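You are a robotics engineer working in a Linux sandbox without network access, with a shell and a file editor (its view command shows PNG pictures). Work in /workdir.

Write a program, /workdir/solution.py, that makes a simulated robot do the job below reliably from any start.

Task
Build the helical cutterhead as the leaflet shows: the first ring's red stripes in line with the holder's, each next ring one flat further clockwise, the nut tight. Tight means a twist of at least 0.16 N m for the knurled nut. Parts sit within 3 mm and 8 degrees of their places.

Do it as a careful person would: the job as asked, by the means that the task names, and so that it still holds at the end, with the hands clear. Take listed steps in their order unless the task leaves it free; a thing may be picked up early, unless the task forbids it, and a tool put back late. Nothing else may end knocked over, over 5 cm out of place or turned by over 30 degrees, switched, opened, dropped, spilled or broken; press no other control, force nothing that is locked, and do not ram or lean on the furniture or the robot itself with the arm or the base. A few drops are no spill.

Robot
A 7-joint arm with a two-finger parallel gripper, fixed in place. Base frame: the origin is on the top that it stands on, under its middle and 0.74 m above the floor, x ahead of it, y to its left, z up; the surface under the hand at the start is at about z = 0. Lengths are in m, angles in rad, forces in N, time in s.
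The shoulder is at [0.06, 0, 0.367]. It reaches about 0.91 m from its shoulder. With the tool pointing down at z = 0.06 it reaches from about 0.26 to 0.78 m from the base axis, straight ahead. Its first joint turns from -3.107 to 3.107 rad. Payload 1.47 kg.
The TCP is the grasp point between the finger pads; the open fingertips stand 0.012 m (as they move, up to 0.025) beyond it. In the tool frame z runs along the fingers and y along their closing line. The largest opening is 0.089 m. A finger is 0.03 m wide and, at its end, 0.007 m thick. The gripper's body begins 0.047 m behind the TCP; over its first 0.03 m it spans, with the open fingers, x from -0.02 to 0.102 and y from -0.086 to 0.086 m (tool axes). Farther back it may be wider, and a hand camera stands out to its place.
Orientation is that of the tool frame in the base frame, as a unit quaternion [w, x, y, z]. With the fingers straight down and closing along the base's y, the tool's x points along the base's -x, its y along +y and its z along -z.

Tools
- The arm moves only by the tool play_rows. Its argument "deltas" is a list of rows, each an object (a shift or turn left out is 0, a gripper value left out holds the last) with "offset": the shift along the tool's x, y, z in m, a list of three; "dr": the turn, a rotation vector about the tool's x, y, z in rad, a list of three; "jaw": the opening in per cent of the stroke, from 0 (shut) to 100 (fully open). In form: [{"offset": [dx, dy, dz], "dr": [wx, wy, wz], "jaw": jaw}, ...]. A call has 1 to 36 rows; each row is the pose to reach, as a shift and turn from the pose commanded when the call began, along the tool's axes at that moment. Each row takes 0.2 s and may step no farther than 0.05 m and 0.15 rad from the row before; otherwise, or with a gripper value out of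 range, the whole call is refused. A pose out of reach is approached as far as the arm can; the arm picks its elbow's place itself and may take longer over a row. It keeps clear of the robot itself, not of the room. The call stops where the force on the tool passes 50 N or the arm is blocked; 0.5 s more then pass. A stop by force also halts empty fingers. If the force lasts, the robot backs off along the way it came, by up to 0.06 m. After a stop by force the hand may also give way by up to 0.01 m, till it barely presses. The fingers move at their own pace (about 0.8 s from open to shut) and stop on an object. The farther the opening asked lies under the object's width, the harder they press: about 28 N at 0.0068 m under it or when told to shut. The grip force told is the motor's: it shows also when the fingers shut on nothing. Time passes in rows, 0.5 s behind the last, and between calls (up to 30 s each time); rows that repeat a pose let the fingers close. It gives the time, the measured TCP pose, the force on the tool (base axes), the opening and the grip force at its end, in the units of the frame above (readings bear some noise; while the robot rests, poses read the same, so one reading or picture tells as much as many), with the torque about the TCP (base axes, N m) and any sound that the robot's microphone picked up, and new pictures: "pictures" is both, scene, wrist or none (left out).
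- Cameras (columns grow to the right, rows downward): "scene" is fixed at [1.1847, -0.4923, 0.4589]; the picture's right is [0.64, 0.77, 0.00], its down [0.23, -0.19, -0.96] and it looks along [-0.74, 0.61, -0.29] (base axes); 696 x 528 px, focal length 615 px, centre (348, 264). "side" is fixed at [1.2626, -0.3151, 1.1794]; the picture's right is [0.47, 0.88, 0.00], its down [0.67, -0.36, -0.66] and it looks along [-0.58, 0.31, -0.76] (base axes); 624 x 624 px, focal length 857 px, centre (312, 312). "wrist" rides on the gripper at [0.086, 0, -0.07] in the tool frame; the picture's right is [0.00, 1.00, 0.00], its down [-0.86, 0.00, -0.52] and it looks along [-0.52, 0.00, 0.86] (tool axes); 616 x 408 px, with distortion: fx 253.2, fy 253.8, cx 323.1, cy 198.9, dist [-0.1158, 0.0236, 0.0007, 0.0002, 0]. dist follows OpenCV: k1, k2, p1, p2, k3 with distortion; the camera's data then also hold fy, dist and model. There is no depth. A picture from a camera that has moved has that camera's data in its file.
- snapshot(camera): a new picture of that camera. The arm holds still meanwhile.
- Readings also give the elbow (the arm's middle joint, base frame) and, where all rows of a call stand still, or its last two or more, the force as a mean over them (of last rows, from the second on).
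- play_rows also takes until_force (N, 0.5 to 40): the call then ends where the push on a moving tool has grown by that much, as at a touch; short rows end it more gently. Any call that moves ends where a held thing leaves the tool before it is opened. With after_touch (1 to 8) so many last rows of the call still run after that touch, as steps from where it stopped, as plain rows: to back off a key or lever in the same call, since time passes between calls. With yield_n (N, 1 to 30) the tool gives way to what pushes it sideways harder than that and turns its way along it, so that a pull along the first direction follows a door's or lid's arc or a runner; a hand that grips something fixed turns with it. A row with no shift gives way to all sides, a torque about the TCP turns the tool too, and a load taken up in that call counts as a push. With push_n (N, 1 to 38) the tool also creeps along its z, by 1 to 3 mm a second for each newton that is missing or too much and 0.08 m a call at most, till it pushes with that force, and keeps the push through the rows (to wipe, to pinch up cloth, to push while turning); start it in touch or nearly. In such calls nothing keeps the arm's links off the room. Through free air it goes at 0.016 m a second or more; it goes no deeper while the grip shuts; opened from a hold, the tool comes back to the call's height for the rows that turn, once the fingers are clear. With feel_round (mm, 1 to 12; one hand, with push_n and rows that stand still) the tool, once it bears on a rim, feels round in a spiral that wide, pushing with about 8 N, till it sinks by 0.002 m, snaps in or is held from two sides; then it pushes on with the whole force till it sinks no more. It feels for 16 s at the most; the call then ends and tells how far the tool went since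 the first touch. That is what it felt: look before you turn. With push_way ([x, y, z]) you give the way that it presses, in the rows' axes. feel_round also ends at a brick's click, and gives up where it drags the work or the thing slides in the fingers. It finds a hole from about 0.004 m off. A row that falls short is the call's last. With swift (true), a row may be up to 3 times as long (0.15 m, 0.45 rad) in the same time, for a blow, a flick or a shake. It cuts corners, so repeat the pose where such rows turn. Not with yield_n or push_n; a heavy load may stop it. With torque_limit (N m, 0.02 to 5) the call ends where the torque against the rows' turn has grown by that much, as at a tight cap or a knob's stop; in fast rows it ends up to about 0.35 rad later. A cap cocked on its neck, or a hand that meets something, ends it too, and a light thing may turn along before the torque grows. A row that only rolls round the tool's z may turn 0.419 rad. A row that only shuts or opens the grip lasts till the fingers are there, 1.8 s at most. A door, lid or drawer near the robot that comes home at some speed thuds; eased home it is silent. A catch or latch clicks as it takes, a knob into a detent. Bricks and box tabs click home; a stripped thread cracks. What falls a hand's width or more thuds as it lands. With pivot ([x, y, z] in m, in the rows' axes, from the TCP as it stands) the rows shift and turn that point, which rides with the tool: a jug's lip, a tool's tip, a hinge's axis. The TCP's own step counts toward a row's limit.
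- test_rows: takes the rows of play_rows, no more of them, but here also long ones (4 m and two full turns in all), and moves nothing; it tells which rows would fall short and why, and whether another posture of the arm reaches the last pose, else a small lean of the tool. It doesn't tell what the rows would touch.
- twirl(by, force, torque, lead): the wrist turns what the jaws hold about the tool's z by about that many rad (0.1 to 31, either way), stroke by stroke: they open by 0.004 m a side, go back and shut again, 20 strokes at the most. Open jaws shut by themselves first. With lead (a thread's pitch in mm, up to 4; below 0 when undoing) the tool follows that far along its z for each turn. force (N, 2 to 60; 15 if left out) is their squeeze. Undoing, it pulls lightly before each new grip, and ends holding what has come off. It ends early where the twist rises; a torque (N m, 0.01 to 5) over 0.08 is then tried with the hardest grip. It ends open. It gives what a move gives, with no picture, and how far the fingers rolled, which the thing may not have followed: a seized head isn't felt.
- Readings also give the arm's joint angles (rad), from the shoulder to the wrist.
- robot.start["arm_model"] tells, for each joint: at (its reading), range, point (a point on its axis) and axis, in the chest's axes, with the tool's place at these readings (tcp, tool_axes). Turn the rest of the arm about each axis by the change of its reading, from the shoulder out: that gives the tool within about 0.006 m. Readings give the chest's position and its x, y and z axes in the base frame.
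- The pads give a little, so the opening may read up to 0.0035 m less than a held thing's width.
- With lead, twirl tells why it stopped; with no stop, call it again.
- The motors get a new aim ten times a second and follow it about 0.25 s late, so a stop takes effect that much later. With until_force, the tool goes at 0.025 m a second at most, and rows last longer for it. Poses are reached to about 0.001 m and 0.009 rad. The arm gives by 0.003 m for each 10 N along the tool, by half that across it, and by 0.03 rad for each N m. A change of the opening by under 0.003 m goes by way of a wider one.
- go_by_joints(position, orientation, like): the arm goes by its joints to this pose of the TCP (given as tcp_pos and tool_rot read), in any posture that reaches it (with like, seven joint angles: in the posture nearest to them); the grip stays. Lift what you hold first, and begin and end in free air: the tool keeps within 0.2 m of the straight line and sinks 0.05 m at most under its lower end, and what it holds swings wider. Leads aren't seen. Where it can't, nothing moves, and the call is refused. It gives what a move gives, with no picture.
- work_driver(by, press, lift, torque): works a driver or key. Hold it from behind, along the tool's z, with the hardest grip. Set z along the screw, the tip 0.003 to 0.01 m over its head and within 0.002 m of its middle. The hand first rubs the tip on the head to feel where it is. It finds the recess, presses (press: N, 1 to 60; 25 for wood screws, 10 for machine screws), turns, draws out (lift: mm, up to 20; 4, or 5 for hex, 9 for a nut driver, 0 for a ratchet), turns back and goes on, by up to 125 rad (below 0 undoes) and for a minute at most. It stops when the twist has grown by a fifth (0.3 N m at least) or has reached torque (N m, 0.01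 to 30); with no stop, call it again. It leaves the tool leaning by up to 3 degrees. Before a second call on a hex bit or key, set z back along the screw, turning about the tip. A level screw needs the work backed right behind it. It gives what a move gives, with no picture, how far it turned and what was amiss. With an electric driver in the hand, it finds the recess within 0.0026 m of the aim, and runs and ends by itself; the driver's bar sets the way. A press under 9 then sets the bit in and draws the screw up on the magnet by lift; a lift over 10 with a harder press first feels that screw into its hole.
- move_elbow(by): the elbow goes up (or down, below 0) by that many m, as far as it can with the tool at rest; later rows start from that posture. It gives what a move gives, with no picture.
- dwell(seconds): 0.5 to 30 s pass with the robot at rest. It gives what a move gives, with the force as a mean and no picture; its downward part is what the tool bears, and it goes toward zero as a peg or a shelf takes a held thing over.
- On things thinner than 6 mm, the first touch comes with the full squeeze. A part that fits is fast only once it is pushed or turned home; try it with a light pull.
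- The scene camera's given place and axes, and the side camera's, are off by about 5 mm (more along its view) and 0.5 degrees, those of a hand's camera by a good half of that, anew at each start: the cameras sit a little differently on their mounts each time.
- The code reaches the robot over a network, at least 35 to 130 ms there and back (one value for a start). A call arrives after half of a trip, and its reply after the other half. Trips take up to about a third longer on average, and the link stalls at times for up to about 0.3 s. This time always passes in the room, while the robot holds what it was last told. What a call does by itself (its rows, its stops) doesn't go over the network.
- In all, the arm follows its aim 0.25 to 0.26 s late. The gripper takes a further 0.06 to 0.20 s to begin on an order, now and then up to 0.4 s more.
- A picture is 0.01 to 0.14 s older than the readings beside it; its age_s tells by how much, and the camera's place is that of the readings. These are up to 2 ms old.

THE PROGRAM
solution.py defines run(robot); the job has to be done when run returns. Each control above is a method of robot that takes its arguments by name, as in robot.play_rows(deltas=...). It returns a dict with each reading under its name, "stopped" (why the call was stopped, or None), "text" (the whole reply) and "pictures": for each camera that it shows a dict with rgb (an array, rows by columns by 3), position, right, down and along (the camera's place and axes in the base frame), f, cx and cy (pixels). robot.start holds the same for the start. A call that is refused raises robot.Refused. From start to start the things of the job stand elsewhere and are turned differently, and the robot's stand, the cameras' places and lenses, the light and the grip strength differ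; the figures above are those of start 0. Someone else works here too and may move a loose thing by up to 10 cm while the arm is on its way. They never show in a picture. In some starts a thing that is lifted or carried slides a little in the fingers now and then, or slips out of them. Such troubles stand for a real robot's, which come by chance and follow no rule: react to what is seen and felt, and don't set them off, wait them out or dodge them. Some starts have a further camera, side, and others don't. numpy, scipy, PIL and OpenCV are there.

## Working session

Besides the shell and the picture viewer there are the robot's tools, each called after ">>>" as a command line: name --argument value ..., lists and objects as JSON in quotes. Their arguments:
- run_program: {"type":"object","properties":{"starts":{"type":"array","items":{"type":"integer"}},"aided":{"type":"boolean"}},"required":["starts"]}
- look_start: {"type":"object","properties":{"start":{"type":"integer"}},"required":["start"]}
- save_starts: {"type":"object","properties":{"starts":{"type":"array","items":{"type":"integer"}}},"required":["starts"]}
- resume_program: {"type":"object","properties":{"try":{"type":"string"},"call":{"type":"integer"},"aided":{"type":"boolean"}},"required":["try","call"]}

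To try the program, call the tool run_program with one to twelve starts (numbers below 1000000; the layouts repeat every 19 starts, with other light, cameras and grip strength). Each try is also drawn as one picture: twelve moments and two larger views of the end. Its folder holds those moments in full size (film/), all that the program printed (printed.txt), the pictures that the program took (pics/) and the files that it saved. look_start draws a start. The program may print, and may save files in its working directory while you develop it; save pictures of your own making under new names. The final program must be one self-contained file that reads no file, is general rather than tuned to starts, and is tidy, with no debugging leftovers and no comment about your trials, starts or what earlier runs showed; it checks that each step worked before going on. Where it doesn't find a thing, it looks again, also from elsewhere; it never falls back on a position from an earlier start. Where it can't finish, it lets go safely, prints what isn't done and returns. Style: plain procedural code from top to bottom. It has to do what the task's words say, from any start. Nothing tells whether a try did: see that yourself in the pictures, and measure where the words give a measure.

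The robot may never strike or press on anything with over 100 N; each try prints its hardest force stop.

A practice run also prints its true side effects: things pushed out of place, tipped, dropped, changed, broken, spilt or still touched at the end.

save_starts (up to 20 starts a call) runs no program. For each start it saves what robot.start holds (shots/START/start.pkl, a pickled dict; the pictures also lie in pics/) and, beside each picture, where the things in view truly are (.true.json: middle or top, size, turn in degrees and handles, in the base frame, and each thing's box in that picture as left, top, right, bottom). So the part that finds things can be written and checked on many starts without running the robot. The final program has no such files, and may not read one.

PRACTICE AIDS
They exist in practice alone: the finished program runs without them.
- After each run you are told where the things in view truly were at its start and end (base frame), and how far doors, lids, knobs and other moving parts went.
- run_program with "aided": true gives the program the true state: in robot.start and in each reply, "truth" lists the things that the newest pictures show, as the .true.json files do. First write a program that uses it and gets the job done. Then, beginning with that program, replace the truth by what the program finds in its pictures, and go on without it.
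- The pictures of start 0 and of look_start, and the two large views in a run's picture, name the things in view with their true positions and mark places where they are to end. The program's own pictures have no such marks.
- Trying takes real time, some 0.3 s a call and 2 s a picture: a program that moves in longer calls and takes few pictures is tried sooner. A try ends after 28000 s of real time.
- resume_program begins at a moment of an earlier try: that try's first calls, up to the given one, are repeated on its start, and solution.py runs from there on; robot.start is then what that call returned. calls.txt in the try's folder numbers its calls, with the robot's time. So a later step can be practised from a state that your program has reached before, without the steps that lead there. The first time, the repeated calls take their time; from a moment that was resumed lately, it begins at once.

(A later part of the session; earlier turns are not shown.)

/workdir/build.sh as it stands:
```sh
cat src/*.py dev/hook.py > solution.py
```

```bash
cd /workdir && cat src/d_see.py src/e_room.py src/e_stray.py dev/hook.py
```

```text
# ---------------------------------------------------------------- seeing parts

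def circle(radius, count, start=0.0, end=2 * math.pi):
    """Rows of (x, y, normal x, normal y) along an arc."""
    angles = start + (np.arange(count) + 0.5) / count * (end - start)
    normals = np.column_stack([np.cos(angles), np.sin(angles)])
    return np.hstack([radius * normals, normals])


def segment(a, b, count):
    a, b = np.array(a), np.array(b)
    points = a + (np.arange(count)[:, None] + 0.5) / count * (b - a)
    normal = np.array([b[1] - a[1], a[0] - b[0]]) / np.linalg.norm(b - a)
    return np.hstack([points, np.tile(normal, (count, 1))])


def polygon(points, count):
    return np.vstack([segment(a, b, count) for a, b in zip(points, np.roll(points, -1, axis=0))])


def stripe(half_width, start, end):
    return polygon([(-half_width, start), (half_width, start), (half_width, end), (-half_width, end)], 7)


def outline(kind):
    """The edges on a part's top face: a ring's stripes on y, the pulley's mark on -y, a housing's screw on x."""
    size = SIZES[kind]
    if kind == RING:
        hexagon = [size.bore / math.cos(math.pi / 6) * unit(k * math.pi / 3)[:2] for k in range(6)]
        cutters = [segment((size.radius * unit(a) - 0.006 * unit(a + math.pi / 2))[:2],
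                           (size.radius * unit(a) + 0.006 * unit(a + math.pi / 2))[:2], 5)
                   for a in np.arange(4) * math.pi / 2]
        edges = [polygon(hexagon, 7), stripe(0.0045, 0.0128, 0.0236), stripe(0.0045, -0.0128, -0.0236)] + cutters
    elif kind == PULLEY:
        edges = [circle(size.radius, 60), circle(size.bore, 24, -0.88, math.pi + 0.88),
                 segment((-0.005, -0.0064), (0.005, -0.0064), 8), stripe(0.0019, -0.0103, -0.0228)]
    elif kind == BEARING:
        edges = [circle(size.radius, 45), circle(0.0150, 30), circle(0.0120, 30), circle(size.bore, 45)]
    else:
        edges = [circle(size.radius, 60), circle(size.bore, 48)]
    if kind == HOUSING:
        edges += [circle(0.0018, 5) + [*(0.0207 * unit(k * math.pi / 3)[:2]), 0, 0] for k in range(6)]
    return np.vstack(edges)


def contrast(picture, edges, tops, axes, probe):
    """Change of colour across each edge point, for each of several poses of a top face."""
    both = np.vstack([edges[:, :2] + probe * edges[:, 2:], edges[:, :2] - probe * edges[:, 2:]])
    colours = sample(picture, tops[:, None] + both @ axes[:, :, :2].transpose(0, 2, 1))[0]
    return np.linalg.norm(np.subtract(*np.split(shades(colours), 2, axis=1)), axis=-1)


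def fit(picture, thing, spans, frame=np.eye(3), shown=slice(None)):
    """The thing moved to where its outline lies best on the picture, with a score from 0 to 1.

    The spans tell how far it may shift along, and turn about, the axes of the frame.
    """
    edges, height = outline(thing.kind)[shown], SIZES[thing.kind].height
    top, axes = thing.place + height * thing.axes[:, 2], thing.axes
    pixel = np.linalg.norm(top - camera_place(picture)) / picture.lens["f"]
    spans = np.array(spans, float)
    steps = np.linspace(-1, 1, 7 if np.count_nonzero(spans) <= 3 else 5)
    trials = np.array(list(itertools.product(*[steps * span if span else [0.0] for span in spans])))
    while spans[:3].max() > 0.2 * pixel:
        tops = top + trials[:, :3] @ frame.T
        turns = turned(trials[:, 3:] @ frame.T) @ axes
        probe = max(pixel, spans[:3].max() / 3)
        best = np.sqrt(contrast(picture, edges, tops, turns, probe) + 0.05).mean(axis=1).argmax()
        top, axes = tops[best], turns[best]
        trials, spans = trials / 2, spans / 2
    score = np.tanh(contrast(picture, edges, top[None], axes[None], pixel) / 0.25).mean()
    return SimpleNamespace(kind=thing.kind, place=top - height * axes[:, 2], axes=axes, score=score)


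def foreign(colours):
    """From 0 for the colour of the bench to 1 for any other."""
    return np.clip((np.linalg.norm(tint(colours) - job.bench_tint, axis=-1) - 0.04) / 0.08, 0, 1)


def recognise(picture, centre):
    """The kind and the turn of the part whose top face has its middle here; no kind if its marks are missing."""
    angles = np.arange(72) * math.pi / 36
    rays = np.array([unit(a) for a in angles])
    colours = sample(picture, centre + np.arange(40)[:, None, None] * 0.001 * rays)[0]   # a row for each mm
    green, warm = np.median(tint(colours) - job.bench_tint, axis=1).T
    light = brightness(colours) - np.median(brightness(colours[34:]))
    red = ndimage.uniform_filter1d(redness(colours[14:23]).mean(axis=0), 3, mode="wrap")
    stripes = np.minimum(red[:36], red[36:]) - np.median(red)
    if stripes.max() > 0.3:
        return RING, angles[stripes.argmax()] + math.pi / 2
    if green[14:23].mean() > 0.08:
        screws = (light[19:23] * np.exp(6j * angles)).mean()
        return (HOUSING if abs(screws) > 0.035 else None), np.angle(screws) / 6
    if warm[10:15].max() > 0.1 or np.median(foreign(colours[19:21])) < 0.5:
        wide_bore = np.median(light[10:13]) - np.median(light[6:8]) > 0.3
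        return (BEARING if wide_bore else NUT), 0.0
    if np.median(light[12:20]) < 0.15:
        return COLLAR, 0.0
    mark = ndimage.uniform_filter1d(light[12:21].mean(axis=0), 3, mode="wrap")
    return (PULLEY if np.median(mark) - mark.min() > 0.2 else None), angles[mark.argmin()] + math.pi / 2


def locate(picture, kind, place):
    """The part of this kind that stands near this place, if one does."""
    height, turn = SIZES[kind].height, 0.15 if kind in PERIODS else 0
    for span in (0.007, 0.003):
        thing = SimpleNamespace(kind=kind, place=place, axes=spin(recognise(picture, place + up(height))[1]))
        thing = fit(picture, thing, [span, span, 0, 0, 0, turn])
        place = thing.place
        seen = recognise(picture, place + up(height))[0]
        if seen not in (kind, None):
            return None
    return thing if seen == kind and thing.score > (0.8 if kind == NUT else 0.65) else None


def identify(picture, middle):
    """The part that is seen round this point, taken to stand on the bench; or None."""
    eye, things = camera_place(picture), []
    for kind, size in SIZES.items():
        depth = (eye[2] - job.holder[2] - size.height / 2) / (eye[2] - middle[2])
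        things.append(locate(picture, kind, eye + (middle - eye) * depth - up(size.height / 2)))
    return max(filter(None, things), key=lambda thing: thing.score, default=None)


def band(inner, outer, cell):
    radii = apart(level_grid((0, 0), 0, outer, cell), np.zeros(2))
    inside = ((radii >= inner) & (radii <= outer)).astype(np.float32)
    return inside / inside.sum()


def bench_view(picture, grid):
    """The colours of the bench on a level grid, and where it is seen steeply and not hidden."""
    eye, origin, cell = camera_place(picture), grid[0, 0], grid[0, 1, 0] - grid[0, 0, 0]
    colours, seen = sample(picture, grid)
    seen = (seen & (apart(grid, eye) < 0.85 * eye[2])).astype(np.uint8)
    for body in fixed_bodies():
        shadow = eye + (body - eye) * (eye[2] - origin[2]) / np.maximum(eye[2] - body[:, 2:], 0.02)
        cv2.fillConvexPoly(seen, cv2.convexHull(np.rint((shadow - origin)[:, :2] / cell).astype(np.int32)), 0)
    return colours, seen > 0


def find_parts(picture):
    """The parts that lie on the bench in this picture: round patches with bare bench about them."""
    cell = 0.002
    grid = level_grid(camera_place(picture), 0.012, camera_place(picture)[2], cell)
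    colours, seen = bench_view(picture, grid)
    grey = colours.mean(axis=-1).astype(np.uint8)
    glare = np.clip((np.log((grey + 8.0) / (cv2.medianBlur(grey, 41) + 8.0)) - 0.18) / 0.1, 0, 1)
    other, seen = (np.maximum(foreign(colours), glare) * seen).astype(np.float32), seen.astype(np.float32)
    scores = []
    for radius in (0.0155, 0.019, 0.024):
        face, around = band(0.55 * radius, radius, cell), band(radius + 0.005, radius + 0.011, cell)
        around_seen = np.maximum(cv2.filter2D(seen, -1, around), 0.01)
        score = cv2.filter2D(other, -1, face) - cv2.filter2D(other, -1, around) / around_seen
        scores.append(score * (around_seen > 0.4))
    score = np.max(scores, axis=0)
    whole = cv2.filter2D(seen, -1, band(0, 0.026, cell)) > 0.9
    found = []
    while score.max() > 0.5:
        best = np.unravel_index(score.argmax(), score.shape)
        score[apart(grid, grid[best]) < 0.036] = 0
        if whole[best]:
            found.append(identify(picture, grid[best]))
    return list(filter(None, found))


def survey(picture):
    """Brings the list of loose parts and the map of bare bench up to date."""
    colours, seen = bench_view(picture, job.map)
    job.bare[seen], job.mapped[seen] = foreign(colours[seen]) < 0.5, True
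    found = find_parts(picture)
    covered = job.map[ndimage.binary_erosion(seen, iterations=3)]
    job.things = found + [old for old in job.things
                          if not (apart(covered, old.place) < 0.008).any()
                          and all(apart(old.place, new.place) > 0.025 for new in found)]


# ---------------------------------------------------------------- the holder and the leaflet

def on_holder(points):
    return job.holder + points @ spin(job.holder_yaw).T


def spindle():
    """Points round the stack and round the shaft."""
    return [job.holder + cylinder(0.030, job.stack), job.holder + cylinder(0.013, SHAFT_TOP + 0.004)]


def fixed_bodies():
    """Corner points of the convex bodies that can hide the bench."""
    plate = corners(-PLATE * [1, 1, 0], PLATE) * [1.03, 1.04, 1]
    bodies = [on_holder(plate), *spindle()]
    if job.leaflet is not None:
        side = np.array([[0, -0.004, 0], LEAFLET_TOP, [0, LEAFLET_DEPTH, 0]])
        wedge = np.vstack([side + [x, 0, 0] for x in (-LEAFLET_HALF - 0.004, LEAFLET_HALF + 0.004)])
        bodies.append(job.leaflet + wedge @ spin(job.leaflet_yaw).T)
    return bodies


def plate_template(yaw, cell):
    """Weights for a top view of the holder: its white plate against the bench, the screws and the stripes."""
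    points = np.abs(level_grid((0, 0), 0, 0.09, cell) @ spin(yaw))
    x, y = points[..., 0], points[..., 1]
    weights = np.zeros(x.shape, np.float32)
    weights[(x < PLATE[0] + 0.012) & (y < PLATE[1] + 0.012)] = -1
    weights[(x < PLATE[0]) & (y < PLATE[1])] = 1
    weights[np.hypot(x, y) < 0.024] = 0
    weights[(x < 0.0045) & (np.abs(y - STRIPES[-1, 1]) < 0.009)] = -1
    weights[apart(points, SCREWS[-1]) < 0.0045] = -1
    return (weights / np.where(weights > 0, (weights > 0).sum(), (weights < 0).sum()) / 2).astype(np.float32)


def match_plate(picture, centre, half, cell, yaws):
    """Score, place and turn of the best match for the holder's plate."""
    grid = level_grid(centre, PLATE[2], half + 0.09, cell)
    colours, seen = sample(picture, grid)
    light = brightness(colours).astype(np.float32)
    allowed = seen & (np.abs(grid[..., :2] - centre[:2]).max(axis=-1) <= half)
    matches = []
    for yaw in yaws:
        weights = plate_template(yaw, cell)
        mean, square = (cv2.filter2D(values, -1, np.abs(weights)) for values in (light, light * light))
        score = cv2.filter2D(light, -1, weights) / np.sqrt(np.maximum(square - mean * mean, 0) + 0.01) * allowed
        best = np.unravel_index(score.argmax(), score.shape)
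        matches.append((score[best], grid[best] * [1, 1, 0], yaw))
    return max(matches, key=lambda match: match[0])


def spot_holder(picture):
    score, place, yaw = match_plate(picture, picture.tcp, 0.5, 0.003, np.arange(36) * math.pi / 36)
    around = sample(picture, level_grid(place, 0, 0.16, 0.004))
    job.holder, job.holder_yaw = place, yaw
    job.bench_tint = np.median(tint(around[0][around[1]]), axis=0)
    return score > 0.6


def leaflet_score(pictures, places, yaw):
    """How well paper lies inside, and bare bench outside, the lower part of a leaflet at each of the places."""
    along, slope = np.array([1.0, 0, 0]), LEAFLET_TOP / np.linalg.norm(LEAFLET_TOP)
    foot = np.linspace(-0.2, 0.2, 16)[:, None] * along
    inside, outside = [foot + 0.008 * slope], [foot - [0, 0.006, 0]]
    for side in (-1, 1):
        edge = np.linspace(0.01, 0.12, 6)[:, None] * slope + side * LEAFLET_HALF * along
        inside.append(edge - side * 0.006 * along)
        outside.append(edge + side * 0.006 * along)
    points = places[:, None] + np.vstack(inside + outside) @ spin(yaw).T
    total, count = 0, 0
    for picture in pictures:
        colours, seen = sample(picture, points)
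        (paper, bench), (paper_seen, bench_seen) = np.split(foreign(colours), 2, axis=1), np.split(seen, 2, axis=1)
        total = total + ((paper - bench) * (paper_seen & bench_seen)).sum(axis=1)
        count = count + (paper_seen & bench_seen).sum(axis=1)
    return total / (count + 10)


def spot_leaflet(pictures):
    """Looks for the leaflet along both long sides of the plate; the holder's y axis then points to it."""
    matches = []
    for side, skew in itertools.product((0, math.pi), np.radians(np.arange(-12, 13, 2))):
        yaw = job.holder_yaw + side + skew
        places = job.holder + level_grid((0, 0.22), 0, 0.14, 0.007).reshape(-1, 3) @ spin(yaw).T
        scores = leaflet_score(pictures, places, yaw)
        matches.append((scores.max(), places[scores.argmax()], yaw, side))
    score, place, yaw, side = max(matches, key=lambda match: match[0])
    job.dev("leaflet %.2f" % score)
    if score > 0.4:
        job.leaflet, job.leaflet_yaw, job.holder_yaw = place, yaw, job.holder_yaw + side
    return score > 0.4


# ---------------------------------------------------------------- seeing a part that has fallen badly

def unit_rows(vectors):
    return vectors / (np.linalg.norm(vectors, axis=-1, keepdims=True) + 1e-9)


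def rims(kind):
    """A part's visible edges at any tilt: points and tangents along (across the view, towards the camera, its axis)."""
    size = SIZES[kind]
    radius = size.radius - (0.001 if kind == RING else 0)
    half = (size.height - (PULLEY_HUB if kind == PULLEY else 0)) / 2
    arcs = [(circle(radius, 24), half), (circle(size.bore, 16), half), (circle(radius, 12, 0, math.pi), -half)]
    rows = [[x, y, height, -ny, nx, 0] for arc, height in arcs for x, y, nx, ny in arc]
    return np.array(rows + [[side * radius, 0, share * half, 0, 0, 1] for side in (-1, 1) for share in (-0.7, 0.7)])


def rim_score(pictures, kind, middles, normals, probe):
    """From 0 to 1, how well the pictures show a part's edges, for each of several middles and axes."""
    edges, total, count = rims(kind), 0, 0
    for picture in pictures:
        sight = unit_rows(camera_place(picture) - middles)
        front = normals * np.sign((normals * sight).sum(axis=1, keepdims=True))
        across = unit_rows(np.cross(sight, front))
        frames = np.stack([across, np.cross(front, across), front], axis=1)
        points = middles[:, None] + edges[:, :3] @ frames
        step = probe * unit_rows(np.cross(edges[:, 3:] @ frames, sight[:, None]))
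        (one, one_seen), (other, other_seen) = sample(picture, points + step), sample(picture, points - step)
        seen = one_seen & other_seen
        total = total + (np.tanh(np.linalg.norm(shades(one) - shades(other), axis=-1) / 0.3) * seen).sum(axis=1)
        count = count + seen.sum(axis=1)
    return total / (count + 0.3 * len(edges))


def resting_poses(kind, centre):
    """Middles and axes of a part that lies flat, leans or stands on edge near a point, on the bench or on something."""
    ways = [(0.0, 0.0, base) for base in (0.0, 0.014, 0.024)]
    ways += [(tilt, side, 0.0) for tilt in (0.35, 0.65) for side in np.arange(8) * math.pi / 4]
    ways += [(math.pi / 2, side, base) for side in np.arange(12) * math.pi / 12 for base in (0.0, PLATE[2])]
    grid = level_grid(centre, job.holder[2], 0.064, 0.004).reshape(-1, 3)
    for tilt, side, base in ways:
        normal = math.sin(tilt) * unit(side) + up(math.cos(tilt))
        yield grid + up(base + half_height(kind, tilt)), np.tile(normal, (len(grid), 1))


def posed(kind, middle, normal, score):
    axes = spin(math.atan2(normal[1], normal[0])) @ turned([0, math.acos(np.clip(normal[2], -1, 1)), 0])
    return SimpleNamespace(kind=kind, place=middle - normal * SIZES[kind].height / 2, axes=axes, score=score)


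def refine(pictures, kind, middle, normal):
    steps = np.array(list(itertools.product((-1, 0, 1), repeat=5)))
    for span in (0.003, 0.002, 0.002, 0.001, 0.001, 0.0005):
        sideways = np.linalg.svd(normal[None])[2][1:]
        middles = middle + span * steps[:, :3]
        normals = unit_rows(normal + span / SIZES[kind].radius * steps[:, 3:] @ sideways)
        scores = rim_score(pictures, kind, middles, normals, max(span, 0.0012))
        middle, normal = middles[scores.argmax()], normals[scores.argmax()]
    return posed(kind, middle, normal, scores.max())


def body_of(thing):
    return thing.place + cylinder(SIZES[thing.kind].radius, SIZES[thing.kind].height) @ thing.axes.T


def well_seen():
    """The loose parts that leave no doubt that they stand on the bench."""
    return [thing for thing in job.things if thing.score > 0.84 and apart(thing.place, job.trouble) > 0.02]


def spot_stray(pictures, kind, centre):
    """The best match for a part in any pose near a point, clear of the holder and not yet tried twice; or None."""
    others = [thing.place + 1.12 * (body_of(thing) - thing.place)
              for thing in well_seen() if apart(thing.place, centre) < 0.15]
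    for picture, body in itertools.product(pictures, spindle() + others):
        hide(picture, body)
    guesses = []
    for middles, normals in resting_poses(kind, centre):
        scores = rim_score(pictures, kind, middles, normals, 0.0025)
        guesses.append((scores.max(), middles[scores.argmax()], normals[scores.argmax()]))
    guesses.sort(key=lambda guess: -guess[0])
    strays = [refine(pictures, kind, middle, normal) for _, middle, normal in guesses[:16]]
    strays = [stray for stray in strays if stray.score > 0.6
              and sum(apart(middle_of(stray), place) < 0.008 for place in job.tried) < 2
              and min(room_distance(body_of(stray), []), body_of(stray)[:, 2].min()) > -0.007]
    return max(strays, key=lambda stray: stray.score, default=None)


def suspects():
    """Places where a part may lie unrecognised: that of the last trouble, patches that aren't bare bench, the plate."""
    odd = job.mapped & ~job.bare
    for thing in well_seen():
        odd &= apart(job.map, thing.place) > SIZES[thing.kind].radius + 0.015
    labels, count = ndimage.label(odd, np.ones((3, 3)))
    patches = [job.map[labels == label] for label in range(1, count + 1)]
    places = [job.trouble] + [patch.mean(axis=0) for patch in patches if 3 <= len(patch) <= 80]
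    places += [on_holder(np.array([x, y, 0])) for x in (-0.045, 0.045) for y in (-0.03, 0.03)]
    return sorted((place * [1, 1, 0] for place in places), key=lambda place: apart(place, job.trouble))


# ================================================================ development only
import pickle, time, traceback, copy
np.set_printoptions(precision=1, suppress=True, linewidth=200)
_LOG = []; _OUT = []; _TRACK = []
def _p(*a): _OUT.append(' '.join(str(x) for x in a))
_print = print
def print(*a): _p(*a); _print(*[str(x)[:110] for x in a])
class _Robot:
    def __init__(self, robot):
        self.r = robot; self.start = robot.start; self.Refused = robot.Refused; self.n = 0; self.last = None
    def __getattr__(self, name):
        def call(**kw):
            self.n += 1
            r = getattr(self.r, name)(**kw)
            if name != 'test_rows':
                if r.get('stopped') and "row's line" not in r['stopped']: _p('   [%d %.0fs] %s: %s' % (self.n, r.get('time_s', 0), name, r['stopped'][:200]))
                for l in r['text'].split('\n'):
                    if any(w in l for w in ('heard', 'out of reach', 'felt')): _p('   [%d] text: %s' % (self.n, l[:200]), r.get('joint angles'))
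            elif 'fall short' in r['text']: _p('   [%d] test: %s' % (self.n, r['text'][:300]))
            if r.get('pictures'):
                d = {k: v for k, v in r.items() if k != 'text'}; d['pictures'] = {'wrist': dict(r['pictures']['wrist'])}
                d['pictures']['wrist']['rgb'] = cv2.imencode('.png', d['pictures']['wrist']['rgb'])[1]
                d['n'] = self.n; d['stack'] = job.stack; d['held'] = copy.deepcopy(job.held); d['tags'] = []
                _LOG.append(d); self.last = d
            return r
        return call
def _state(): return copy.deepcopy({k: v for k, v in vars(job).items() if k not in ('robot', 'dev', 'reply', 'map')})
def _dev(tag, thing=None):
    rb = job.robot; head = '[%d %.0fs] %s' % (rb.n, job.reply['time_s'], tag)
    if tag == 'track':
        e = job.tcp - thing[:3]; tw = Rotation.from_matrix(job.tool.T @ hand_axes(thing)).magnitude()
        if not job.reply['stopped']:
            _TRACK.append((rb.n, *e, tw, *thing, *job.reply['joint angles']))
            if np.linalg.norm(e) > 0.005 or tw > 0.04: _p(head, e * 1000, '%.3f' % tw, job.reply['joint angles'])
    elif tag == 'bench':
        _p(head, 'holder', job.holder * 1000, '%.1f' % math.degrees(job.holder_yaw), 'eye', (job.eye - EYE) * 1000, 'leaflet', (job.leaflet - job.holder) @ spin(job.holder_yaw) * 1000, len(job.things))
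    elif thing is None:
        _p(head, 'F', np.array(job.reply['force']), 'w %.4f' % job.reply['grip_width'])
    else:
        rb.last['tags'].append((tag, copy.deepcopy(thing))); text = ''
        T = [t for t in rb.last.get('truth', []) if t['name'] == thing.kind]
        if T:
            text = ''
            mid = thing.place + thing.axes[:, 2] * (0.014 if thing.kind == HOUSING else SIZES[thing.kind].height) / 2
            t = min(T, key=lambda t: np.linalg.norm(t['centre'] - mid))
            text = 'err %s tilt %s' % ((mid - t['centre']) * 1000, t['tilt'])
            if thing.kind in (RING, PULLEY): text += ' yaw %.1f' % wrap(math.degrees(yaw_of(thing.axes)) - t['yaw'], 180 if thing.kind == RING else 360)
        _p(head, thing.kind, thing.place * 1000, 'yaw %.0f' % math.degrees(yaw_of(thing.axes)), 'score %.2f' % thing.score, 'tl %.0f' % math.degrees(tilt_of(thing.axes)), 'rel %.2f lean %.2f' % (job.pose[3] - bearing_of(job.pose), job.pose[4]), text)
job.dev = _dev
_run = run
def run(robot):
    t0 = time.time(); c0 = time.process_time()
    try: _run(_Robot(robot))
    except Exception: _p(traceback.format_exc()); _print(traceback.format_exc()[-900:])
    print('real %.0f s, cpu %.0f s, robot %.0f s, calls %d' % (time.time() - t0, time.process_time() - c0, job.reply['time_s'], job.robot.n))
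    state = {k: v for k, v in vars(job).items() if k not in ('robot', 'dev', 'reply')}; state['track'] = np.array(_TRACK)
    pickle.dump((state, _LOG), open('log.pkl', 'wb')); open('dev.txt', 'w').write('\n'.join(_OUT) + '\n')
```

```bash
cd /workdir && cat src/*.py dev/hook.py dev/exp3.py > solution.py && python3 -c "import ast;ast.parse(open('solution.py').read())" && tail -20 solution.py
```

```text
    except Exception: _p(traceback.format_exc()); _print(traceback.format_exc()[-900:])
    print('real %.0f s, cpu %.0f s, robot %.0f s, calls %d' % (time.time() - t0, time.process_time() - c0, job.reply['time_s'], job.robot.n))
    state = {k: v for k, v in vars(job).items() if k not in ('robot', 'dev', 'reply')}; state['track'] = np.array(_TRACK)
    pickle.dump((state, _LOG), open('log.pkl', 'wb')); open('dev.txt', 'w').write('\n'.join(_OUT) + '\n')


# ---- experiment: the ring nearest to the robot
_come = come_over
def come_over(grips, opening):
    _p('GRIPS', len(grips), [(round(g[3] - bearing_of(g), 2), round(g[4], 2)) for g in grips[:40]], grips and (gate(grips[0]) * 1000, grips[0] * 1000))
    return _come(grips, opening)
def mount(step):
    if step is not STEPS[0]: return
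    job.stack = 0.12; job.misses = 0; job.tried = []
    th = min(job.things, key=lambda t: apart(t.place, SHOULDER)); look_at(th.place)
    th = min(job.things, key=lambda t: apart(t.place, SHOULDER)); job.things = [th]
    _p('thing', th.place * 1000)
    try:
        if pick(th, leaning_grips(th)): put_down(job.pose[4]); _p('OK')
    except Setback as s: _p('setback', s)
```

>>> run_program --starts '[35,3,9,1,6,12,13]' --aided true

```text
start 35: the program ran to its end; ended at 96 s after 48 calls; force stops 0; side effects: none; picture: runs/029_start35/film.png
truly, at the start (base frame, m): cutter ring middle [0.344, 0.159, 0.008], turned -53.0 degrees; cutter ring middle [0.315, 0.034, 0.008], turned 69.0 degrees; cutter ring middle [0.156, 0.108, 0.008], turned 162.0 degrees; cutter ring middle [0.551, 0.292, 0.008], turned -57.0 degrees; cutter ring middle [0.252, 0.161, 0.008], turned -11.0 degrees; cutter ring middle [0.178, 0.339, 0.008], turned -99.0 degrees; cutter ring middle [0.337, 0.289, 0.008], turned 178.0 degrees; end collar middle [0.434, 0.277, 0.005], turned 48.0 degrees; ball bearing middle [0.618, 0.018, 0.005], turned 45.0 degrees; bearing housing middle [0.673, 0.238, 0.007], turned -103.0 degrees; drive pulley middle [0.756, 0.105, 0.012], turned 120.0 degrees; knurled nut middle [0.597, 0.174, 0.007], turned -50.0 degrees
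truly, at the end (base frame, m): cutter ring middle [0.344, 0.159, 0.008], turned -53.0 degrees; cutter ring middle [0.315, 0.034, 0.008], turned 69.0 degrees; cutter ring middle [0.21, 0.249, 0.008], turned -171.0 degrees; cutter ring middle [0.551, 0.292, 0.008], turned -57.0 degrees; cutter ring middle [0.252, 0.161, 0.008], turned -11.0 degrees; cutter ring middle [0.178, 0.339, 0.008], turned -99.0 degrees; cutter ring middle [0.337, 0.289, 0.008], turned 178.0 degrees; end collar middle [0.434, 0.277, 0.005], turned 48.0 degrees; ball bearing middle [0.618, 0.018, 0.005], turned 45.0 degrees; bearing housing middle [0.673, 0.238, 0.007], turned -103.0 degrees; drive pulley middle [0.756, 0.105, 0.012], turned 120.0 degrees; knurled nut middle [0.597, 0.174, 0.007], turned -50.0 degrees; leaflet middle [0.476, 0.457, 0.133], turned 3.0 degrees
The cutterhead is built.
real 137 s, cpu 14 s, robot 96 s, calls 48

start 3: the program ran to its end; ended at 101 s after 52 calls; force stops 0; side effects: none; picture: runs/029_start3/film.png
truly, at the start (base frame, m): cutter ring middle [0.084, -0.351, 0.008], turned 3.0 degrees; cutter ring middle [0.103, -0.171, 0.008], turned 1.0 degrees; cutter ring middle [0.189, -0.003, 0.008], turned 28.0 degrees; cutter ring middle [0.193, -0.192, 0.008], turned -169.0 degrees; cutter ring middle [0.169, -0.093, 0.008], turned -63.0 degrees; cutter ring middle [0.376, -0.041, 0.008], turned 103.0 degrees; cutter ring middle [0.315, -0.209, 0.008], turned 143.0 degrees; end collar middle [0.239, -0.601, 0.005], turned 78.0 degrees; ball bearing middle [0.107, -0.485, 0.005], turned -1.0 degrees; bearing housing middle [0.321, -0.475, 0.007], turned 30.0 degrees; drive pulley middle [0.162, -0.311, 0.012], turned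 -24.0 degrees; knurled nut middle [0.197, -0.701, 0.007], turned 146.0 degrees
truly, at the end (base frame, m): cutter ring middle [0.084, -0.351, 0.008], turned 3.0 degrees; cutter ring middle [0.103, -0.171, 0.008], turned 1.0 degrees; cutter ring middle [0.329, 0.079, 0.008], turned 51.0 degrees; cutter ring middle [0.193, -0.192, 0.008], turned -169.0 degrees; cutter ring middle [0.169, -0.093, 0.008], turned -63.0 degrees; cutter ring middle [0.376, -0.041, 0.008], turned 103.0 degrees; cutter ring middle [0.315, -0.209, 0.008], turned 143.0 degrees; end collar middle [0.239, -0.601, 0.005], turned 78.0 degrees; ball bearing middle [0.107, -0.485, 0.005], turned -1.0 degrees; bearing housing middle [0.321, -0.475, 0.007], turned 30.0 degrees; drive pulley middle [0.162, -0.311, 0.012], turned -24.0 degrees; knurled nut middle [0.197, -0.701, 0.007], turned 146.0 degrees
The cutterhead is built.
real 157 s, cpu 14 s, robot 101 s, calls 52

start 9: the program ran to its end; ended at 98 s after 49 calls; force stops 0; side effects: none; picture: runs/029_start9/film.png
truly, at the start (base frame, m): cutter ring middle [0.462, 0.079, 0.008], turned -111.0 degrees; cutter ring middle [0.29, 0.002, 0.008], turned -11.0 degrees; cutter ring middle [0.166, 0.082, 0.008], turned 105.0 degrees; cutter ring middle [0.32, 0.285, 0.008], turned -48.0 degrees; cutter ring middle [0.176, 0.218, 0.008], turned 137.0 degrees; cutter ring middle [0.149, 0.431, 0.008], turned 93.0 degrees; cutter ring middle [0.282, 0.373, 0.008], turned -87.0 degrees; end collar middle [0.61, 0.261, 0.005], turned -69.0 degrees; ball bearing middle [0.714, 0.25, 0.005], turned 62.0 degrees; bearing housing middle [0.496, 0.36, 0.007], turned -162.0 degrees; drive pulley middle [0.612,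 0.126, 0.012], turned 149.0 degrees; knurled nut middle [0.702, 0.328, 0.007], turned -78.0 degrees; leaflet middle [0.464, 0.521, 0.133], turned 0.0 degrees
truly, at the end (base frame, m): cutter ring middle [0.462, 0.079, 0.008], turned -111.0 degrees; cutter ring middle [0.29, 0.002, 0.008], turned -11.0 degrees; cutter ring middle [0.291, 0.16, 0.008], turned 132.0 degrees; cutter ring middle [0.32, 0.285, 0.008], turned -48.0 degrees; cutter ring middle [0.176, 0.218, 0.008], turned 137.0 degrees; cutter ring middle [0.149, 0.431, 0.008], turned 93.0 degrees; cutter ring middle [0.282, 0.373, 0.008], turned -87.0 degrees; end collar middle [0.61, 0.261, 0.005], turned -69.0 degrees; ball bearing middle [0.714, 0.25, 0.005], turned 62.0 degrees; bearing housing middle [0.496, 0.36, 0.007], turned -162.0 degrees; drive pulley middle [0.612, 0.126, 0.012], turned 149.0 degrees; knurled nut middle [0.702, 0.328, 0.007], turned -78.0 degrees
The cutterhead is built.
real 142 s, cpu 13 s, robot 98 s, calls 49

start 1: the program ran to its end; ended at 98 s after 49 calls; force stops 0; side effects: none; picture: runs/029_start1/film.png
truly, at the start (base frame, m): cutter ring middle [0.36, 0.257, 0.008], turned 65.0 degrees; cutter ring middle [0.336, 0.172, 0.008], turned 72.0 degrees; cutter ring middle [0.172, 0.235, 0.008], turned 165.0 degrees; cutter ring middle [0.332, 0.348, 0.008], turned 109.0 degrees; cutter ring middle [0.24, 0.341, 0.008], turned 11.0 degrees; cutter ring middle [0.173, 0.454, 0.008], turned -46.0 degrees; cutter ring middle [0.308, 0.436, 0.008], turned -179.0 degrees; end collar middle [0.673, 0.355, 0.005], turned 172.0 degrees; ball bearing middle [0.76, 0.257, 0.005], turned -4.0 degrees; bearing housing middle [0.489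, 0.226, 0.007], turned -48.0 degrees; drive pulley middle [0.655, 0.442, 0.012], turned 152.0 degrees; knurled nut middle [0.771, 0.377, 0.007], turned 107.0 degrees
truly, at the end (base frame, m): cutter ring middle [0.36, 0.257, 0.008], turned 65.0 degrees; cutter ring middle [0.336, 0.172, 0.008], turned 72.0 degrees; cutter ring middle [0.14, 0.329, 0.008], turned -153.0 degrees; cutter ring middle [0.332, 0.348, 0.008], turned 109.0 degrees; cutter ring middle [0.24, 0.341, 0.008], turned 11.0 degrees; cutter ring middle [0.173, 0.454, 0.008], turned -46.0 degrees; cutter ring middle [0.308, 0.436, 0.008], turned -179.0 degrees; end collar middle [0.673, 0.355, 0.005], turned 172.0 degrees; ball bearing middle [0.76, 0.257, 0.005], turned -4.0 degrees; bearing housing middle [0.489, 0.226, 0.007], turned -48.0 degrees; drive pulley middle [0.655, 0.442, 0.012], turned 152.0 degrees; knurled nut middle [0.771, 0.377, 0.007], turned 107.0 degrees
The cutterhead is built.
real 138 s, cpu 14 s, robot 98 s, calls 49

start 6: the program ran to its end; ended at 100 s after 49 calls; force stops 0; side effects: none; picture: runs/029_start6/film.png
truly, at the start (base frame, m): cutter ring middle [0.397, 0.039, 0.008], turned 153.0 degrees; cutter ring middle [0.274, 0.095, 0.008], turned 99.0 degrees; cutter ring middle [0.223, 0.011, 0.008], turned 146.0 degrees; cutter ring middle [0.382, 0.138, 0.008], turned -75.0 degrees; cutter ring middle [0.281, 0.189, 0.008], turned 32.0 degrees; cutter ring middle [0.179, 0.205, 0.008], turned -172.0 degrees; cutter ring middle [0.273, 0.288, 0.008], turned 154.0 degrees; end collar middle [0.688, 0.071, 0.005], turned -88.0 degrees; ball bearing middle [0.371, 0.265, 0.005], turned 90.0 degrees; bearing housing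 middle [0.605, 0.119, 0.007], turned -8.0 degrees; drive pulley middle [0.732, 0.328, 0.012], turned 105.0 degrees; knurled nut middle [0.602, 0.227, 0.007], turned 28.0 degrees
truly, at the end (base frame, m): cutter ring middle [0.397, 0.039, 0.008], turned 153.0 degrees; cutter ring middle [0.274, 0.095, 0.008], turned 99.0 degrees; cutter ring middle [0.34, -0.049, 0.008], turned 132.0 degrees; cutter ring middle [0.382, 0.138, 0.008], turned -75.0 degrees; cutter ring middle [0.281, 0.189, 0.008], turned 32.0 degrees; cutter ring middle [0.179, 0.205, 0.008], turned -172.0 degrees; cutter ring middle [0.273, 0.288, 0.008], turned 154.0 degrees; end collar middle [0.688, 0.071, 0.005], turned -88.0 degrees; ball bearing middle [0.371, 0.265, 0.005], turned 90.0 degrees; bearing housing middle [0.605, 0.119, 0.007], turned -8.0 degrees; drive pulley middle [0.732, 0.328, 0.012], turned 105.0 degrees; knurled nut middle [0.602, 0.227, 0.007], turned 28.0 degrees
The cutterhead is built.
real 148 s, cpu 15 s, robot 100 s, calls 49

start 12: the program ran to its end; ended at 101 s after 48 calls; force stops 0; side effects: none; picture: runs/029_start12/film.png
truly, at the start (base frame, m): cutter ring middle [0.271, 0.285, 0.008], turned -155.0 degrees; cutter ring middle [0.172, 0.147, 0.008], turned 50.0 degrees; cutter ring middle [0.165, 0.244, 0.008], turned 98.0 degrees; cutter ring middle [0.383, 0.47, 0.008], turned 129.0 degrees; cutter ring middle [0.141, 0.39, 0.008], turned -26.0 degrees; cutter ring middle [0.045, 0.367, 0.008], turned 0.0 degrees; cutter ring middle [0.231, 0.386, 0.008], turned 102.0 degrees; end collar middle [0.342, 0.183, 0.005], turned 50.0 degrees; ball bearing middle [0.665, 0.168, 0.005], turned 82.0 degrees; bearing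 housing middle [0.54, 0.399, 0.007], turned -48.0 degrees; drive pulley middle [0.492, 0.245, 0.012], turned 65.0 degrees; knurled nut middle [0.634, 0.374, 0.007], turned -50.0 degrees
truly, at the end (base frame, m): cutter ring middle [0.271, 0.285, 0.008], turned -155.0 degrees; cutter ring middle [0.33, 0.09, 0.008], turned 66.0 degrees; cutter ring middle [0.165, 0.244, 0.008], turned 98.0 degrees; cutter ring middle [0.383, 0.47, 0.008], turned 129.0 degrees; cutter ring middle [0.141, 0.39, 0.008], turned -26.0 degrees; cutter ring middle [0.045, 0.367, 0.008], turned 0.0 degrees; cutter ring middle [0.231, 0.386, 0.008], turned 102.0 degrees; end collar middle [0.342, 0.183, 0.005], turned 50.0 degrees; ball bearing middle [0.665, 0.168, 0.005], turned 82.0 degrees; bearing housing middle [0.54, 0.399, 0.007], turned -48.0 degrees; drive pulley middle [0.492, 0.245, 0.012], turned 65.0 degrees; knurled nut middle [0.634, 0.374, 0.007], turned -50.0 degrees
The cutterhead is built.
real 156 s, cpu 15 s, robot 101 s, calls 48

start 13: the program ran to its end; ended at 97 s after 49 calls; force stops 0; side effects: none; picture: runs/029_start13/film.png
truly, at the start (base frame, m): cutter ring middle [0.471, 0.162, 0.008], turned -56.0 degrees; cutter ring middle [0.297, 0.311, 0.008], turned 96.0 degrees; cutter ring middle [0.113, 0.241, 0.008], turned 135.0 degrees; cutter ring middle [0.435, 0.443, 0.008], turned 150.0 degrees; cutter ring middle [0.203, 0.371, 0.008], turned 13.0 degrees; cutter ring middle [0.096, 0.533, 0.008], turned 52.0 degrees; cutter ring middle [0.251, 0.444, 0.008], turned 0.0 degrees; end collar middle [0.282, 0.187, 0.005], turned 156.0 degrees; ball bearing middle [0.703, 0.262, 0.005], turned 165.0 degrees; bearing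 housing middle [0.658, 0.351, 0.007], turned -124.0 degrees; drive pulley middle [0.535, 0.446, 0.012], turned -115.0 degrees; knurled nut middle [0.651, 0.465, 0.007], turned -158.0 degrees
truly, at the end (base frame, m): cutter ring middle [0.471, 0.162, 0.008], turned -56.0 degrees; cutter ring middle [0.297, 0.311, 0.008], turned 96.0 degrees; cutter ring middle [0.1, 0.34, 0.008], turned 130.0 degrees; cutter ring middle [0.435, 0.443, 0.008], turned 150.0 degrees; cutter ring middle [0.203, 0.371, 0.008], turned 13.0 degrees; cutter ring middle [0.096, 0.533, 0.008], turned 52.0 degrees; cutter ring middle [0.251, 0.444, 0.008], turned 0.0 degrees; end collar middle [0.282, 0.187, 0.005], turned 156.0 degrees; ball bearing middle [0.703, 0.262, 0.005], turned 165.0 degrees; bearing housing middle [0.658, 0.351, 0.007], turned -124.0 degrees; drive pulley middle [0.535, 0.446, 0.012], turned -115.0 degrees; knurled nut middle [0.651, 0.465, 0.007], turned -158.0 degrees
The cutterhead is built.
real 152 s, cpu 14 s, robot 97 s, calls 49
```

```bash
cd /workdir && for d in runs/029_*; do echo == $d; find $d -name dev.txt | xargs cat | cut -c1-330; done
```

```text
== runs/029_start1
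[13 29s] calibrated 27 0.13 F [-0.4 -0.4 -0.2] w 0.0888
[13 29s] leaflet 0.88 F [-0.4 -0.4 -0.2] w 0.0888
[28 57s] calibrated 51 0.18 F [ 0.2  1.3 -0.5] w 0.0888
[28 57s] bench holder [480.3 339.8   0.3] -0.0 eye [-2.2 -2.6  4.6] leaflet [ 19.6 163.4   0.5] 12
[29 70s] elbow [0.67, -0.881, 0.387, 2.733, 0.335, 1.176, -0.302] F [ 0.1 -0.3  1.1] w 0.0888
   [30] text: out of reach, approached as far as the arm can: row 1 [0.77, -0.848, 0.305, 2.733, 0.26, 1.155, -0.234]
[30 70s] elbow [0.77, -0.848, 0.305, 2.733, 0.26, 1.155, -0.234] chest axes: [[1.0, 0.0, 0.0], [0.0, 1.0, 0.0], [0.0, 0.0, 1.0]] F [-0.5  1.4  0.4] w 0.0888
thing [172.4 235.1   0.3]
GRIPS 35 [(np.float64(-0.52), np.float64(-0.45)), (np.float64(-1.04), np.float64(-0.45)), (np.float64(-0.69), np.float64(-0.45)), (np.float64(-0.87), np.float64(-0.45)), (np.float64(-1.22), np.float64(-0.45)), (np.float64(0.0), np.float64(-0.3)), (np.float64(0.0), np.float64(-0.45)), (np.float64(-0.35), np.float64(-0.3)), (np.fl
[35 78s] pre cutter ring [172.8 235.1   0.3] yaw 165 score 0.96 tl 0 rel -0.48 lean -0.45 err [ 0.8  0.1 -0.2] tilt 0 yaw 0.4
[39 83s] grip cutter ring [173.7 234.5   0.3] yaw 165 score 0.81 tl 0 rel -0.52 lean -0.45 err [ 0.7 -0.5 -0.2] tilt 0 yaw -0.6
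GRIPS 13 [(np.float64(-0.0), np.float64(-0.45)), (np.float64(0.3), np.float64(-0.45)), (np.float64(-0.3), np.float64(-0.45)), (np.float64(0.6), np.float64(-0.45)), (np.float64(-0.6), np.float64(-0.45)), (np.float64(0.9), np.float64(-0.45)), (np.float64(-0.9), np.float64(-0.45)), (np.float64(1.2), np.float64(-0.45)), (np.float64(
OK
The cutterhead is built.
real 138 s, cpu 14 s, robot 98 s, calls 49
== runs/029_start12
[13 28s] calibrated 27 0.10 F [-0.8  0.1  0.5] w 0.0891
[13 28s] leaflet 0.91 F [-0.8  0.1  0.5] w 0.0891
[28 58s] calibrated 52 0.13 F [ 0.  -0.1  0. ] w 0.0891
[28 58s] bench holder [380.2 340.    0.1] 0.0 eye [ 1.5  3.  -0.8] leaflet [-28.  185.1  -0.3] 12
thing [172.4 147.1   0.1]
GRIPS 14 [(np.float64(-0.87), np.float64(-0.45)), (np.float64(-1.04), np.float64(-0.45)), (np.float64(-0.69), np.float64(-0.45)), (np.float64(-0.7), np.float64(-0.3)), (np.float64(-0.87), np.float64(-0.3)), (np.float64(-1.04), np.float64(-0.3)), (np.float64(-0.69), np.float64(-0.6)), (np.float64(-0.86), np.float64(-0.6)), (np.fl
[34 80s] pre cutter ring [171.8 146.7   0.1] yaw -130 score 0.95 tl 0 rel -0.78 lean -0.45 err [-0.2 -0.3 -0.4] tilt 0 yaw -0.0
[38 86s] grip cutter ring [171.6 146.2   0.1] yaw -130 score 0.83 tl 0 rel -0.87 lean -0.45 err [-0.4  0.2 -0.4] tilt 0 yaw 0.3
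GRIPS 13 [(np.float64(-0.0), np.float64(-0.45)), (np.float64(0.3), np.float64(-0.45)), (np.float64(-0.3), np.float64(-0.45)), (np.float64(0.6), np.float64(-0.45)), (np.float64(-0.6), np.float64(-0.45)), (np.float64(0.89), np.float64(-0.45)), (np.float64(-0.89), np.float64(-0.45)), (np.float64(1.19), np.float64(-0.45)), (np.float
OK
The cutterhead is built.
real 156 s, cpu 15 s, robot 101 s, calls 48
== runs/029_start13
[13 28s] calibrated 27 0.09 F [ 0.   0.5 -0.6] w 0.0885
[13 28s] leaflet 0.88 F [ 0.   0.5 -0.6] w 0.0885
[28 57s] calibrated 52 0.16 F [-0.2  0.3  0.3] w 0.0885
[28 57s] bench holder [430.3 340.4   0. ] 0.1 eye [ 3.7 -0.5 -3.4] leaflet [ 13.6 184.8  -0.2] 12
[29 69s] elbow [0.843, -0.862, 0.408, 2.707, 0.344, 1.211, -0.337] F [-0.2 -1.4 -0.5] w 0.0885
   [30] text: out of reach, approached as far as the arm can: row 1 [1.22, -0.791, 0.098, 2.717, 0.08, 1.152, -0.089]
[30 70s] elbow [1.22, -0.791, 0.098, 2.717, 0.08, 1.152, -0.089] chest axes: [[1.0, 0.0, 0.0], [0.0, 1.0, 0.0], [0.0, 0.0, 1.0]] F [-0.5  0.6  0.2] w 0.0885
thing [112.9 241.8   0. ]
GRIPS 4 [(np.float64(0.17), np.float64(-0.45)), (np.float64(0.17), np.float64(-0.6)), (np.float64(0.0), np.float64(-0.45)), (np.float64(0.0), np.float64(-0.6))] (array([ 113. ,  243.4,  320. , 1529.9, -450. ]), array([ 113. ,  243.4,   28.6, 1529.9, -450. ]))
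[35 77s] pre cutter ring [113.3 241.8   0. ] yaw 134 score 0.95 tl 0 rel 0.16 lean -0.45 err [ 0.3  0.8 -0.5] tilt 0 yaw -0.5
[39 83s] grip cutter ring [113.1 242.    0. ] yaw 135 score 0.84 tl 0 rel 0.18 lean -0.45 err [ 0.1  1.  -0.5] tilt 0 yaw -0.4
GRIPS 13 [(np.float64(-0.0), np.float64(-0.45)), (np.float64(0.3), np.float64(-0.45)), (np.float64(-0.3), np.float64(-0.45)), (np.float64(0.6), np.float64(-0.45)), (np.float64(-0.6), np.float64(-0.45)), (np.float64(0.9), np.float64(-0.45)), (np.float64(-0.9), np.float64(-0.45)), (np.float64(1.2), np.float64(-0.45)), (np.float64(
OK
The cutterhead is built.
real 152 s, cpu 14 s, robot 97 s, calls 49
== runs/029_start3
[5 11s] elbow [-1.183, -0.482, -0.412, 2.574, -0.058, 0.749, -0.473] F [-0.2  0.2  0.2] w 0.0886
   [6] text: out of reach, approached as far as the arm can: row 1 [-1.504, -0.443, -0.103, 2.574, 0.161, 0.754, -0.639]
[6 12s] elbow [-1.504, -0.443, -0.103, 2.574, 0.161, 0.754, -0.639] chest axes: [[1.0, 0.0, 0.0], [0.0, 1.0, 0.0], [0.0, 0.0, 1.0]] F [-0.3  0.   0.1] w 0.0886
[8 15s] elbow [-1.388, -0.759, 0.283, 2.618, 0.314, 0.778, -0.232] F [ 0.4  0.1 -0.8] w 0.0886
   [9] text: out of reach, approached as far as the arm can: row 1 [-1.386, -0.757, 0.279, 2.616, 0.316, 0.782, -0.234]
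[9 16s] elbow [-1.386, -0.757, 0.279, 2.616, 0.316, 0.782, -0.234] chest axes: [[1.0, 0.0, 0.0], [0.0, 1.0, 0.0], [0.0, 0.0, 1.0]] F [-0.6  0.8 -0.7] w 0.0886
[14 28s] elbow [-1.785, -0.398, 0.754, 2.36, 0.077, 1.087, 1.555] F [0.  0.4 0.2] w 0.0886
   [15] text: out of reach, approached as far as the arm can: row 1 [-1.642, -0.354, 0.628, 2.361, 0.007, 1.086, 1.614]
[15 29s] elbow [-1.642, -0.354, 0.628, 2.361, 0.007, 1.086, 1.614] chest axes: [[1.0, 0.0, 0.0], [0.0, 1.0, 0.0], [0.0, 0.0, 1.0]] F [ 0.4 -1.   0.3] w 0.0886
[16 30s] calibrated 27 0.08 F [ 0.2 -0.3 -0.7] w 0.0886
[16 30s] leaflet 0.92 F [ 0.2 -0.3 -0.7] w 0.0886
[18 35s] track [4.8 1.9 0.2] 0.003 [-1.66, -0.054, 0.607, 2.567, 0.051, 0.621, 1.874]
[19 36s] track [4.6 2.1 0.4] 0.002 [-1.66, -0.056, 0.607, 2.569, 0.054, 0.62, 1.873]
[31 59s] calibrated 51 0.12 F [0.7 0.4 0.8] w 0.0886
[31 59s] bench holder [ 239.8 -330.1    0.3] 270.1 eye [-1.9  1.6  1.7] leaflet [ 20.1 170.3   0.5] 12
[32 72s] elbow [-0.859, -0.695, 0.703, 2.499, 0.367, 1.421, -0.394] F [-0.6  0.3  1.4] w 0.0886
   [33] text: out of reach, approached as far as the arm can: row 1 [-0.391, -0.543, 0.323, 2.515, 0.143, 1.347, -0.154]
[33 73s] elbow [-0.391, -0.543, 0.323, 2.515, 0.143, 1.347, -0.154] chest axes: [[1.0, 0.0, 0.0], [0.0, 1.0, 0.0], [0.0, 0.0, 1.0]] F [-0.8 -0.5  0. ] w 0.0886
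thing [189.4  -2.8   0.3]
GRIPS 14 [(np.float64(0.0), np.float64(-0.45)), (np.float64(-0.17), np.float64(-0.45)), (np.float64(0.17), np.float64(-0.45)), (np.float64(-0.34), np.float64(-0.45)), (np.float64(0.34), np.float64(-0.45)), (np.float64(0.52), np.float64(-0.45)), (np.float64(-0.52), np.float64(-0.45)), (np.float64(0.0), np.float64(-0.6)), (np.floa
[38 79s] pre cutter ring [189.2  -2.8   0.3] yaw -151 score 0.97 tl 0 rel 0.00 lean -0.45 err [ 0.2  0.2 -0.2] tilt 0 yaw 0.6
[42 85s] grip cutter ring [189.2  -2.7   0.3] yaw -152 score 0.89 tl 0 rel 0.01 lean -0.45 err [ 0.2 -0.7 -0.2] tilt 0 yaw 0.3
GRIPS 13 [(np.float64(-0.0), np.float64(-0.45)), (np.float64(0.3), np.float64(-0.45)), (np.float64(-0.3), np.float64(-0.45)), (np.float64(0.59), np.float64(-0.45)), (np.float64(-0.59), np.float64(-0.45)), (np.float64(0.89), np.float64(-0.45)), (np.float64(-0.89), np.float64(-0.45)), (np.float64(1.19), np.float64(-0.45)), (np.flo
OK
The cutterhead is built.
real 157 s, cpu 14 s, robot 101 s, calls 52
== runs/029_start35
[13 27s] calibrated 25 0.14 F [ 0.2 -0.1 -0.8] w 0.0889
[13 27s] leaflet 0.87 F [ 0.2 -0.1 -0.8] w 0.0889
[28 55s] calibrated 50 0.17 F [-0.7 -0.2  1. ] w 0.0889
[28 55s] bench holder [479.6 190.    0.4] 0.0 eye [ 3.5  1.5 -0.8] leaflet [  2.  171.5   0.8] 12
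thing [156.5 109.1   0.4]
GRIPS 3 [(np.float64(-0.86), np.float64(-0.45)), (np.float64(-0.86), np.float64(-0.6)), (np.float64(-0.69), np.float64(-0.6))] (array([ 198.2,  153.7,  320. ,  -25.6, -450. ]), array([ 158.1,  109.1,   29. ,  -25.6, -450. ]))
[34 75s] pre cutter ring [156.3 108.6   0.4] yaw 162 score 0.90 tl 0 rel -0.76 lean -0.45 err [ 0.3  0.6 -0.1] tilt 0 yaw -0.2
[38 80s] grip cutter ring [157.1 108.2   0.4] yaw 163 score 0.77 tl 0 rel -0.87 lean -0.45 err [ 0.1  0.2 -0.1] tilt 0 yaw 0.8
GRIPS 7 [(np.float64(-0.6), np.float64(-0.45)), (np.float64(-0.9), np.float64(-0.45)), (np.float64(-1.2), np.float64(-0.45)), (np.float64(-1.5), np.float64(-0.45)), (np.float64(-1.8), np.float64(-0.45)), (np.float64(0.6), np.float64(-0.45)), (np.float64(-0.3), np.float64(-0.45))] (array([ 210.3,  250.2,  320. ,  430.4, -450. ]),
OK
The cutterhead is built.
real 137 s, cpu 14 s, robot 96 s, calls 48
== runs/029_start6
[13 29s] calibrated 27 0.11 F [-0.1  0.  -0.6] w 0.0889
[13 29s] leaflet 0.88 F [-0.1  0.  -0.6] w 0.0889
[28 58s] calibrated 51 0.15 F [-0.4  0.  -0.3] w 0.0889
[28 58s] bench holder [480.  190.3   0.1] 0.0 eye [ 2.1 -3.3 -2.9] leaflet [-44.3 167.7  -0.2] 12
thing [223.   11.9   0.1]
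GRIPS 58 [(np.float64(0.0), np.float64(-0.3)), (np.float64(-0.17), np.float64(-0.3)), (np.float64(0.17), np.float64(-0.3)), (np.float64(-0.35), np.float64(-0.3)), (np.float64(0.35), np.float64(-0.3)), (np.float64(-0.52), np.float64(-0.3)), (np.float64(0.52), np.float64(-0.3)), (np.float64(0.0), np.float64(-0.45)), (np.float64(-0
[35 80s] pre cutter ring [223.2  11.5   0.1] yaw 146 score 0.96 tl 0 rel 0.00 lean -0.30 err [ 0.2  0.5 -0.4] tilt 0 yaw -0.3
[39 85s] grip cutter ring [222.2  11.2   0.1] yaw 146 score 0.82 tl 0 rel -0.01 lean -0.30 err [ 0.2  0.2 -0.4] tilt 0 yaw -0.1
GRIPS 13 [(np.float64(0.0), np.float64(-0.3)), (np.float64(-0.3), np.float64(-0.3)), (np.float64(0.3), np.float64(-0.3)), (np.float64(-0.6), np.float64(-0.3)), (np.float64(0.6), np.float64(-0.3)), (np.float64(-0.9), np.float64(-0.3)), (np.float64(0.9), np.float64(-0.3)), (np.float64(-1.19), np.float64(-0.3)), (np.float64(1.19), 
OK
The cutterhead is built.
real 148 s, cpu 15 s, robot 100 s, calls 49
== runs/029_start9
[13 28s] calibrated 26 0.09 F [0.5 0.5 0.2] w 0.0886
[13 28s] leaflet 0.88 F [0.5 0.5 0.2] w 0.0886
[28 57s] calibrated 50 0.16 F [0.  0.3 0.3] w 0.0886
[28 57s] bench holder [479.7 239.7   0.3] 0.0 eye [-2.4  1.   1. ] leaflet [-14.  185.    0.6] 10
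thing [166.3  81.    0.3]
GRIPS 6 [(np.float64(-0.52), np.float64(-0.45)), (np.float64(-0.69), np.float64(-0.45)), (np.float64(-0.51), np.float64(-0.6)), (np.float64(-0.69), np.float64(-0.6)), (np.float64(-0.86), np.float64(-0.45)), (np.float64(-0.86), np.float64(-0.6))] (array([ 223.8,  123.3,  320. ,  127.6, -450. ]), array([ 167.9,   81.2,   28.9,  12
[35 77s] pre cutter ring [165.4  81.4   0.3] yaw 105 score 0.88 tl 0 rel -0.45 lean -0.45 err [-0.6 -0.6 -0.2] tilt 0 yaw 0.0
[39 83s] grip cutter ring [164.9  81.    0.3] yaw 105 score 0.77 tl 0 rel -0.52 lean -0.45 err [-1.1  0.  -0.2] tilt 0 yaw 0.0
GRIPS 13 [(np.float64(-0.0), np.float64(-0.45)), (np.float64(0.3), np.float64(-0.45)), (np.float64(-0.3), np.float64(-0.45)), (np.float64(0.6), np.float64(-0.45)), (np.float64(-0.6), np.float64(-0.45)), (np.float64(0.89), np.float64(-0.45)), (np.float64(-0.89), np.float64(-0.45)), (np.float64(1.19), np.float64(-0.45)), (np.float
OK
The cutterhead is built.
real 142 s, cpu 13 s, robot 98 s, calls 49
```

```bash
cd /workdir && sh build.sh && python3 -c "import ast;ast.parse(open('solution.py').read())" && tail -3 solution.py | cut -c1-120 && cp -r src src_bak7
```

```text
    print('real %.0f s, cpu %.0f s, robot %.0f s, calls %d' % (time.time() - t0, time.process_time() - c0, job.reply['ti
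    state = {k: v for k, v in vars(job).items() if k not in ('robot', 'dev', 'reply')}; state['track'] = np.array(_TRACK
    pickle.dump((state, _LOG), open('log.pkl', 'wb')); open('dev.txt', 'w').write('\n'.join(_OUT) + '\n')
```

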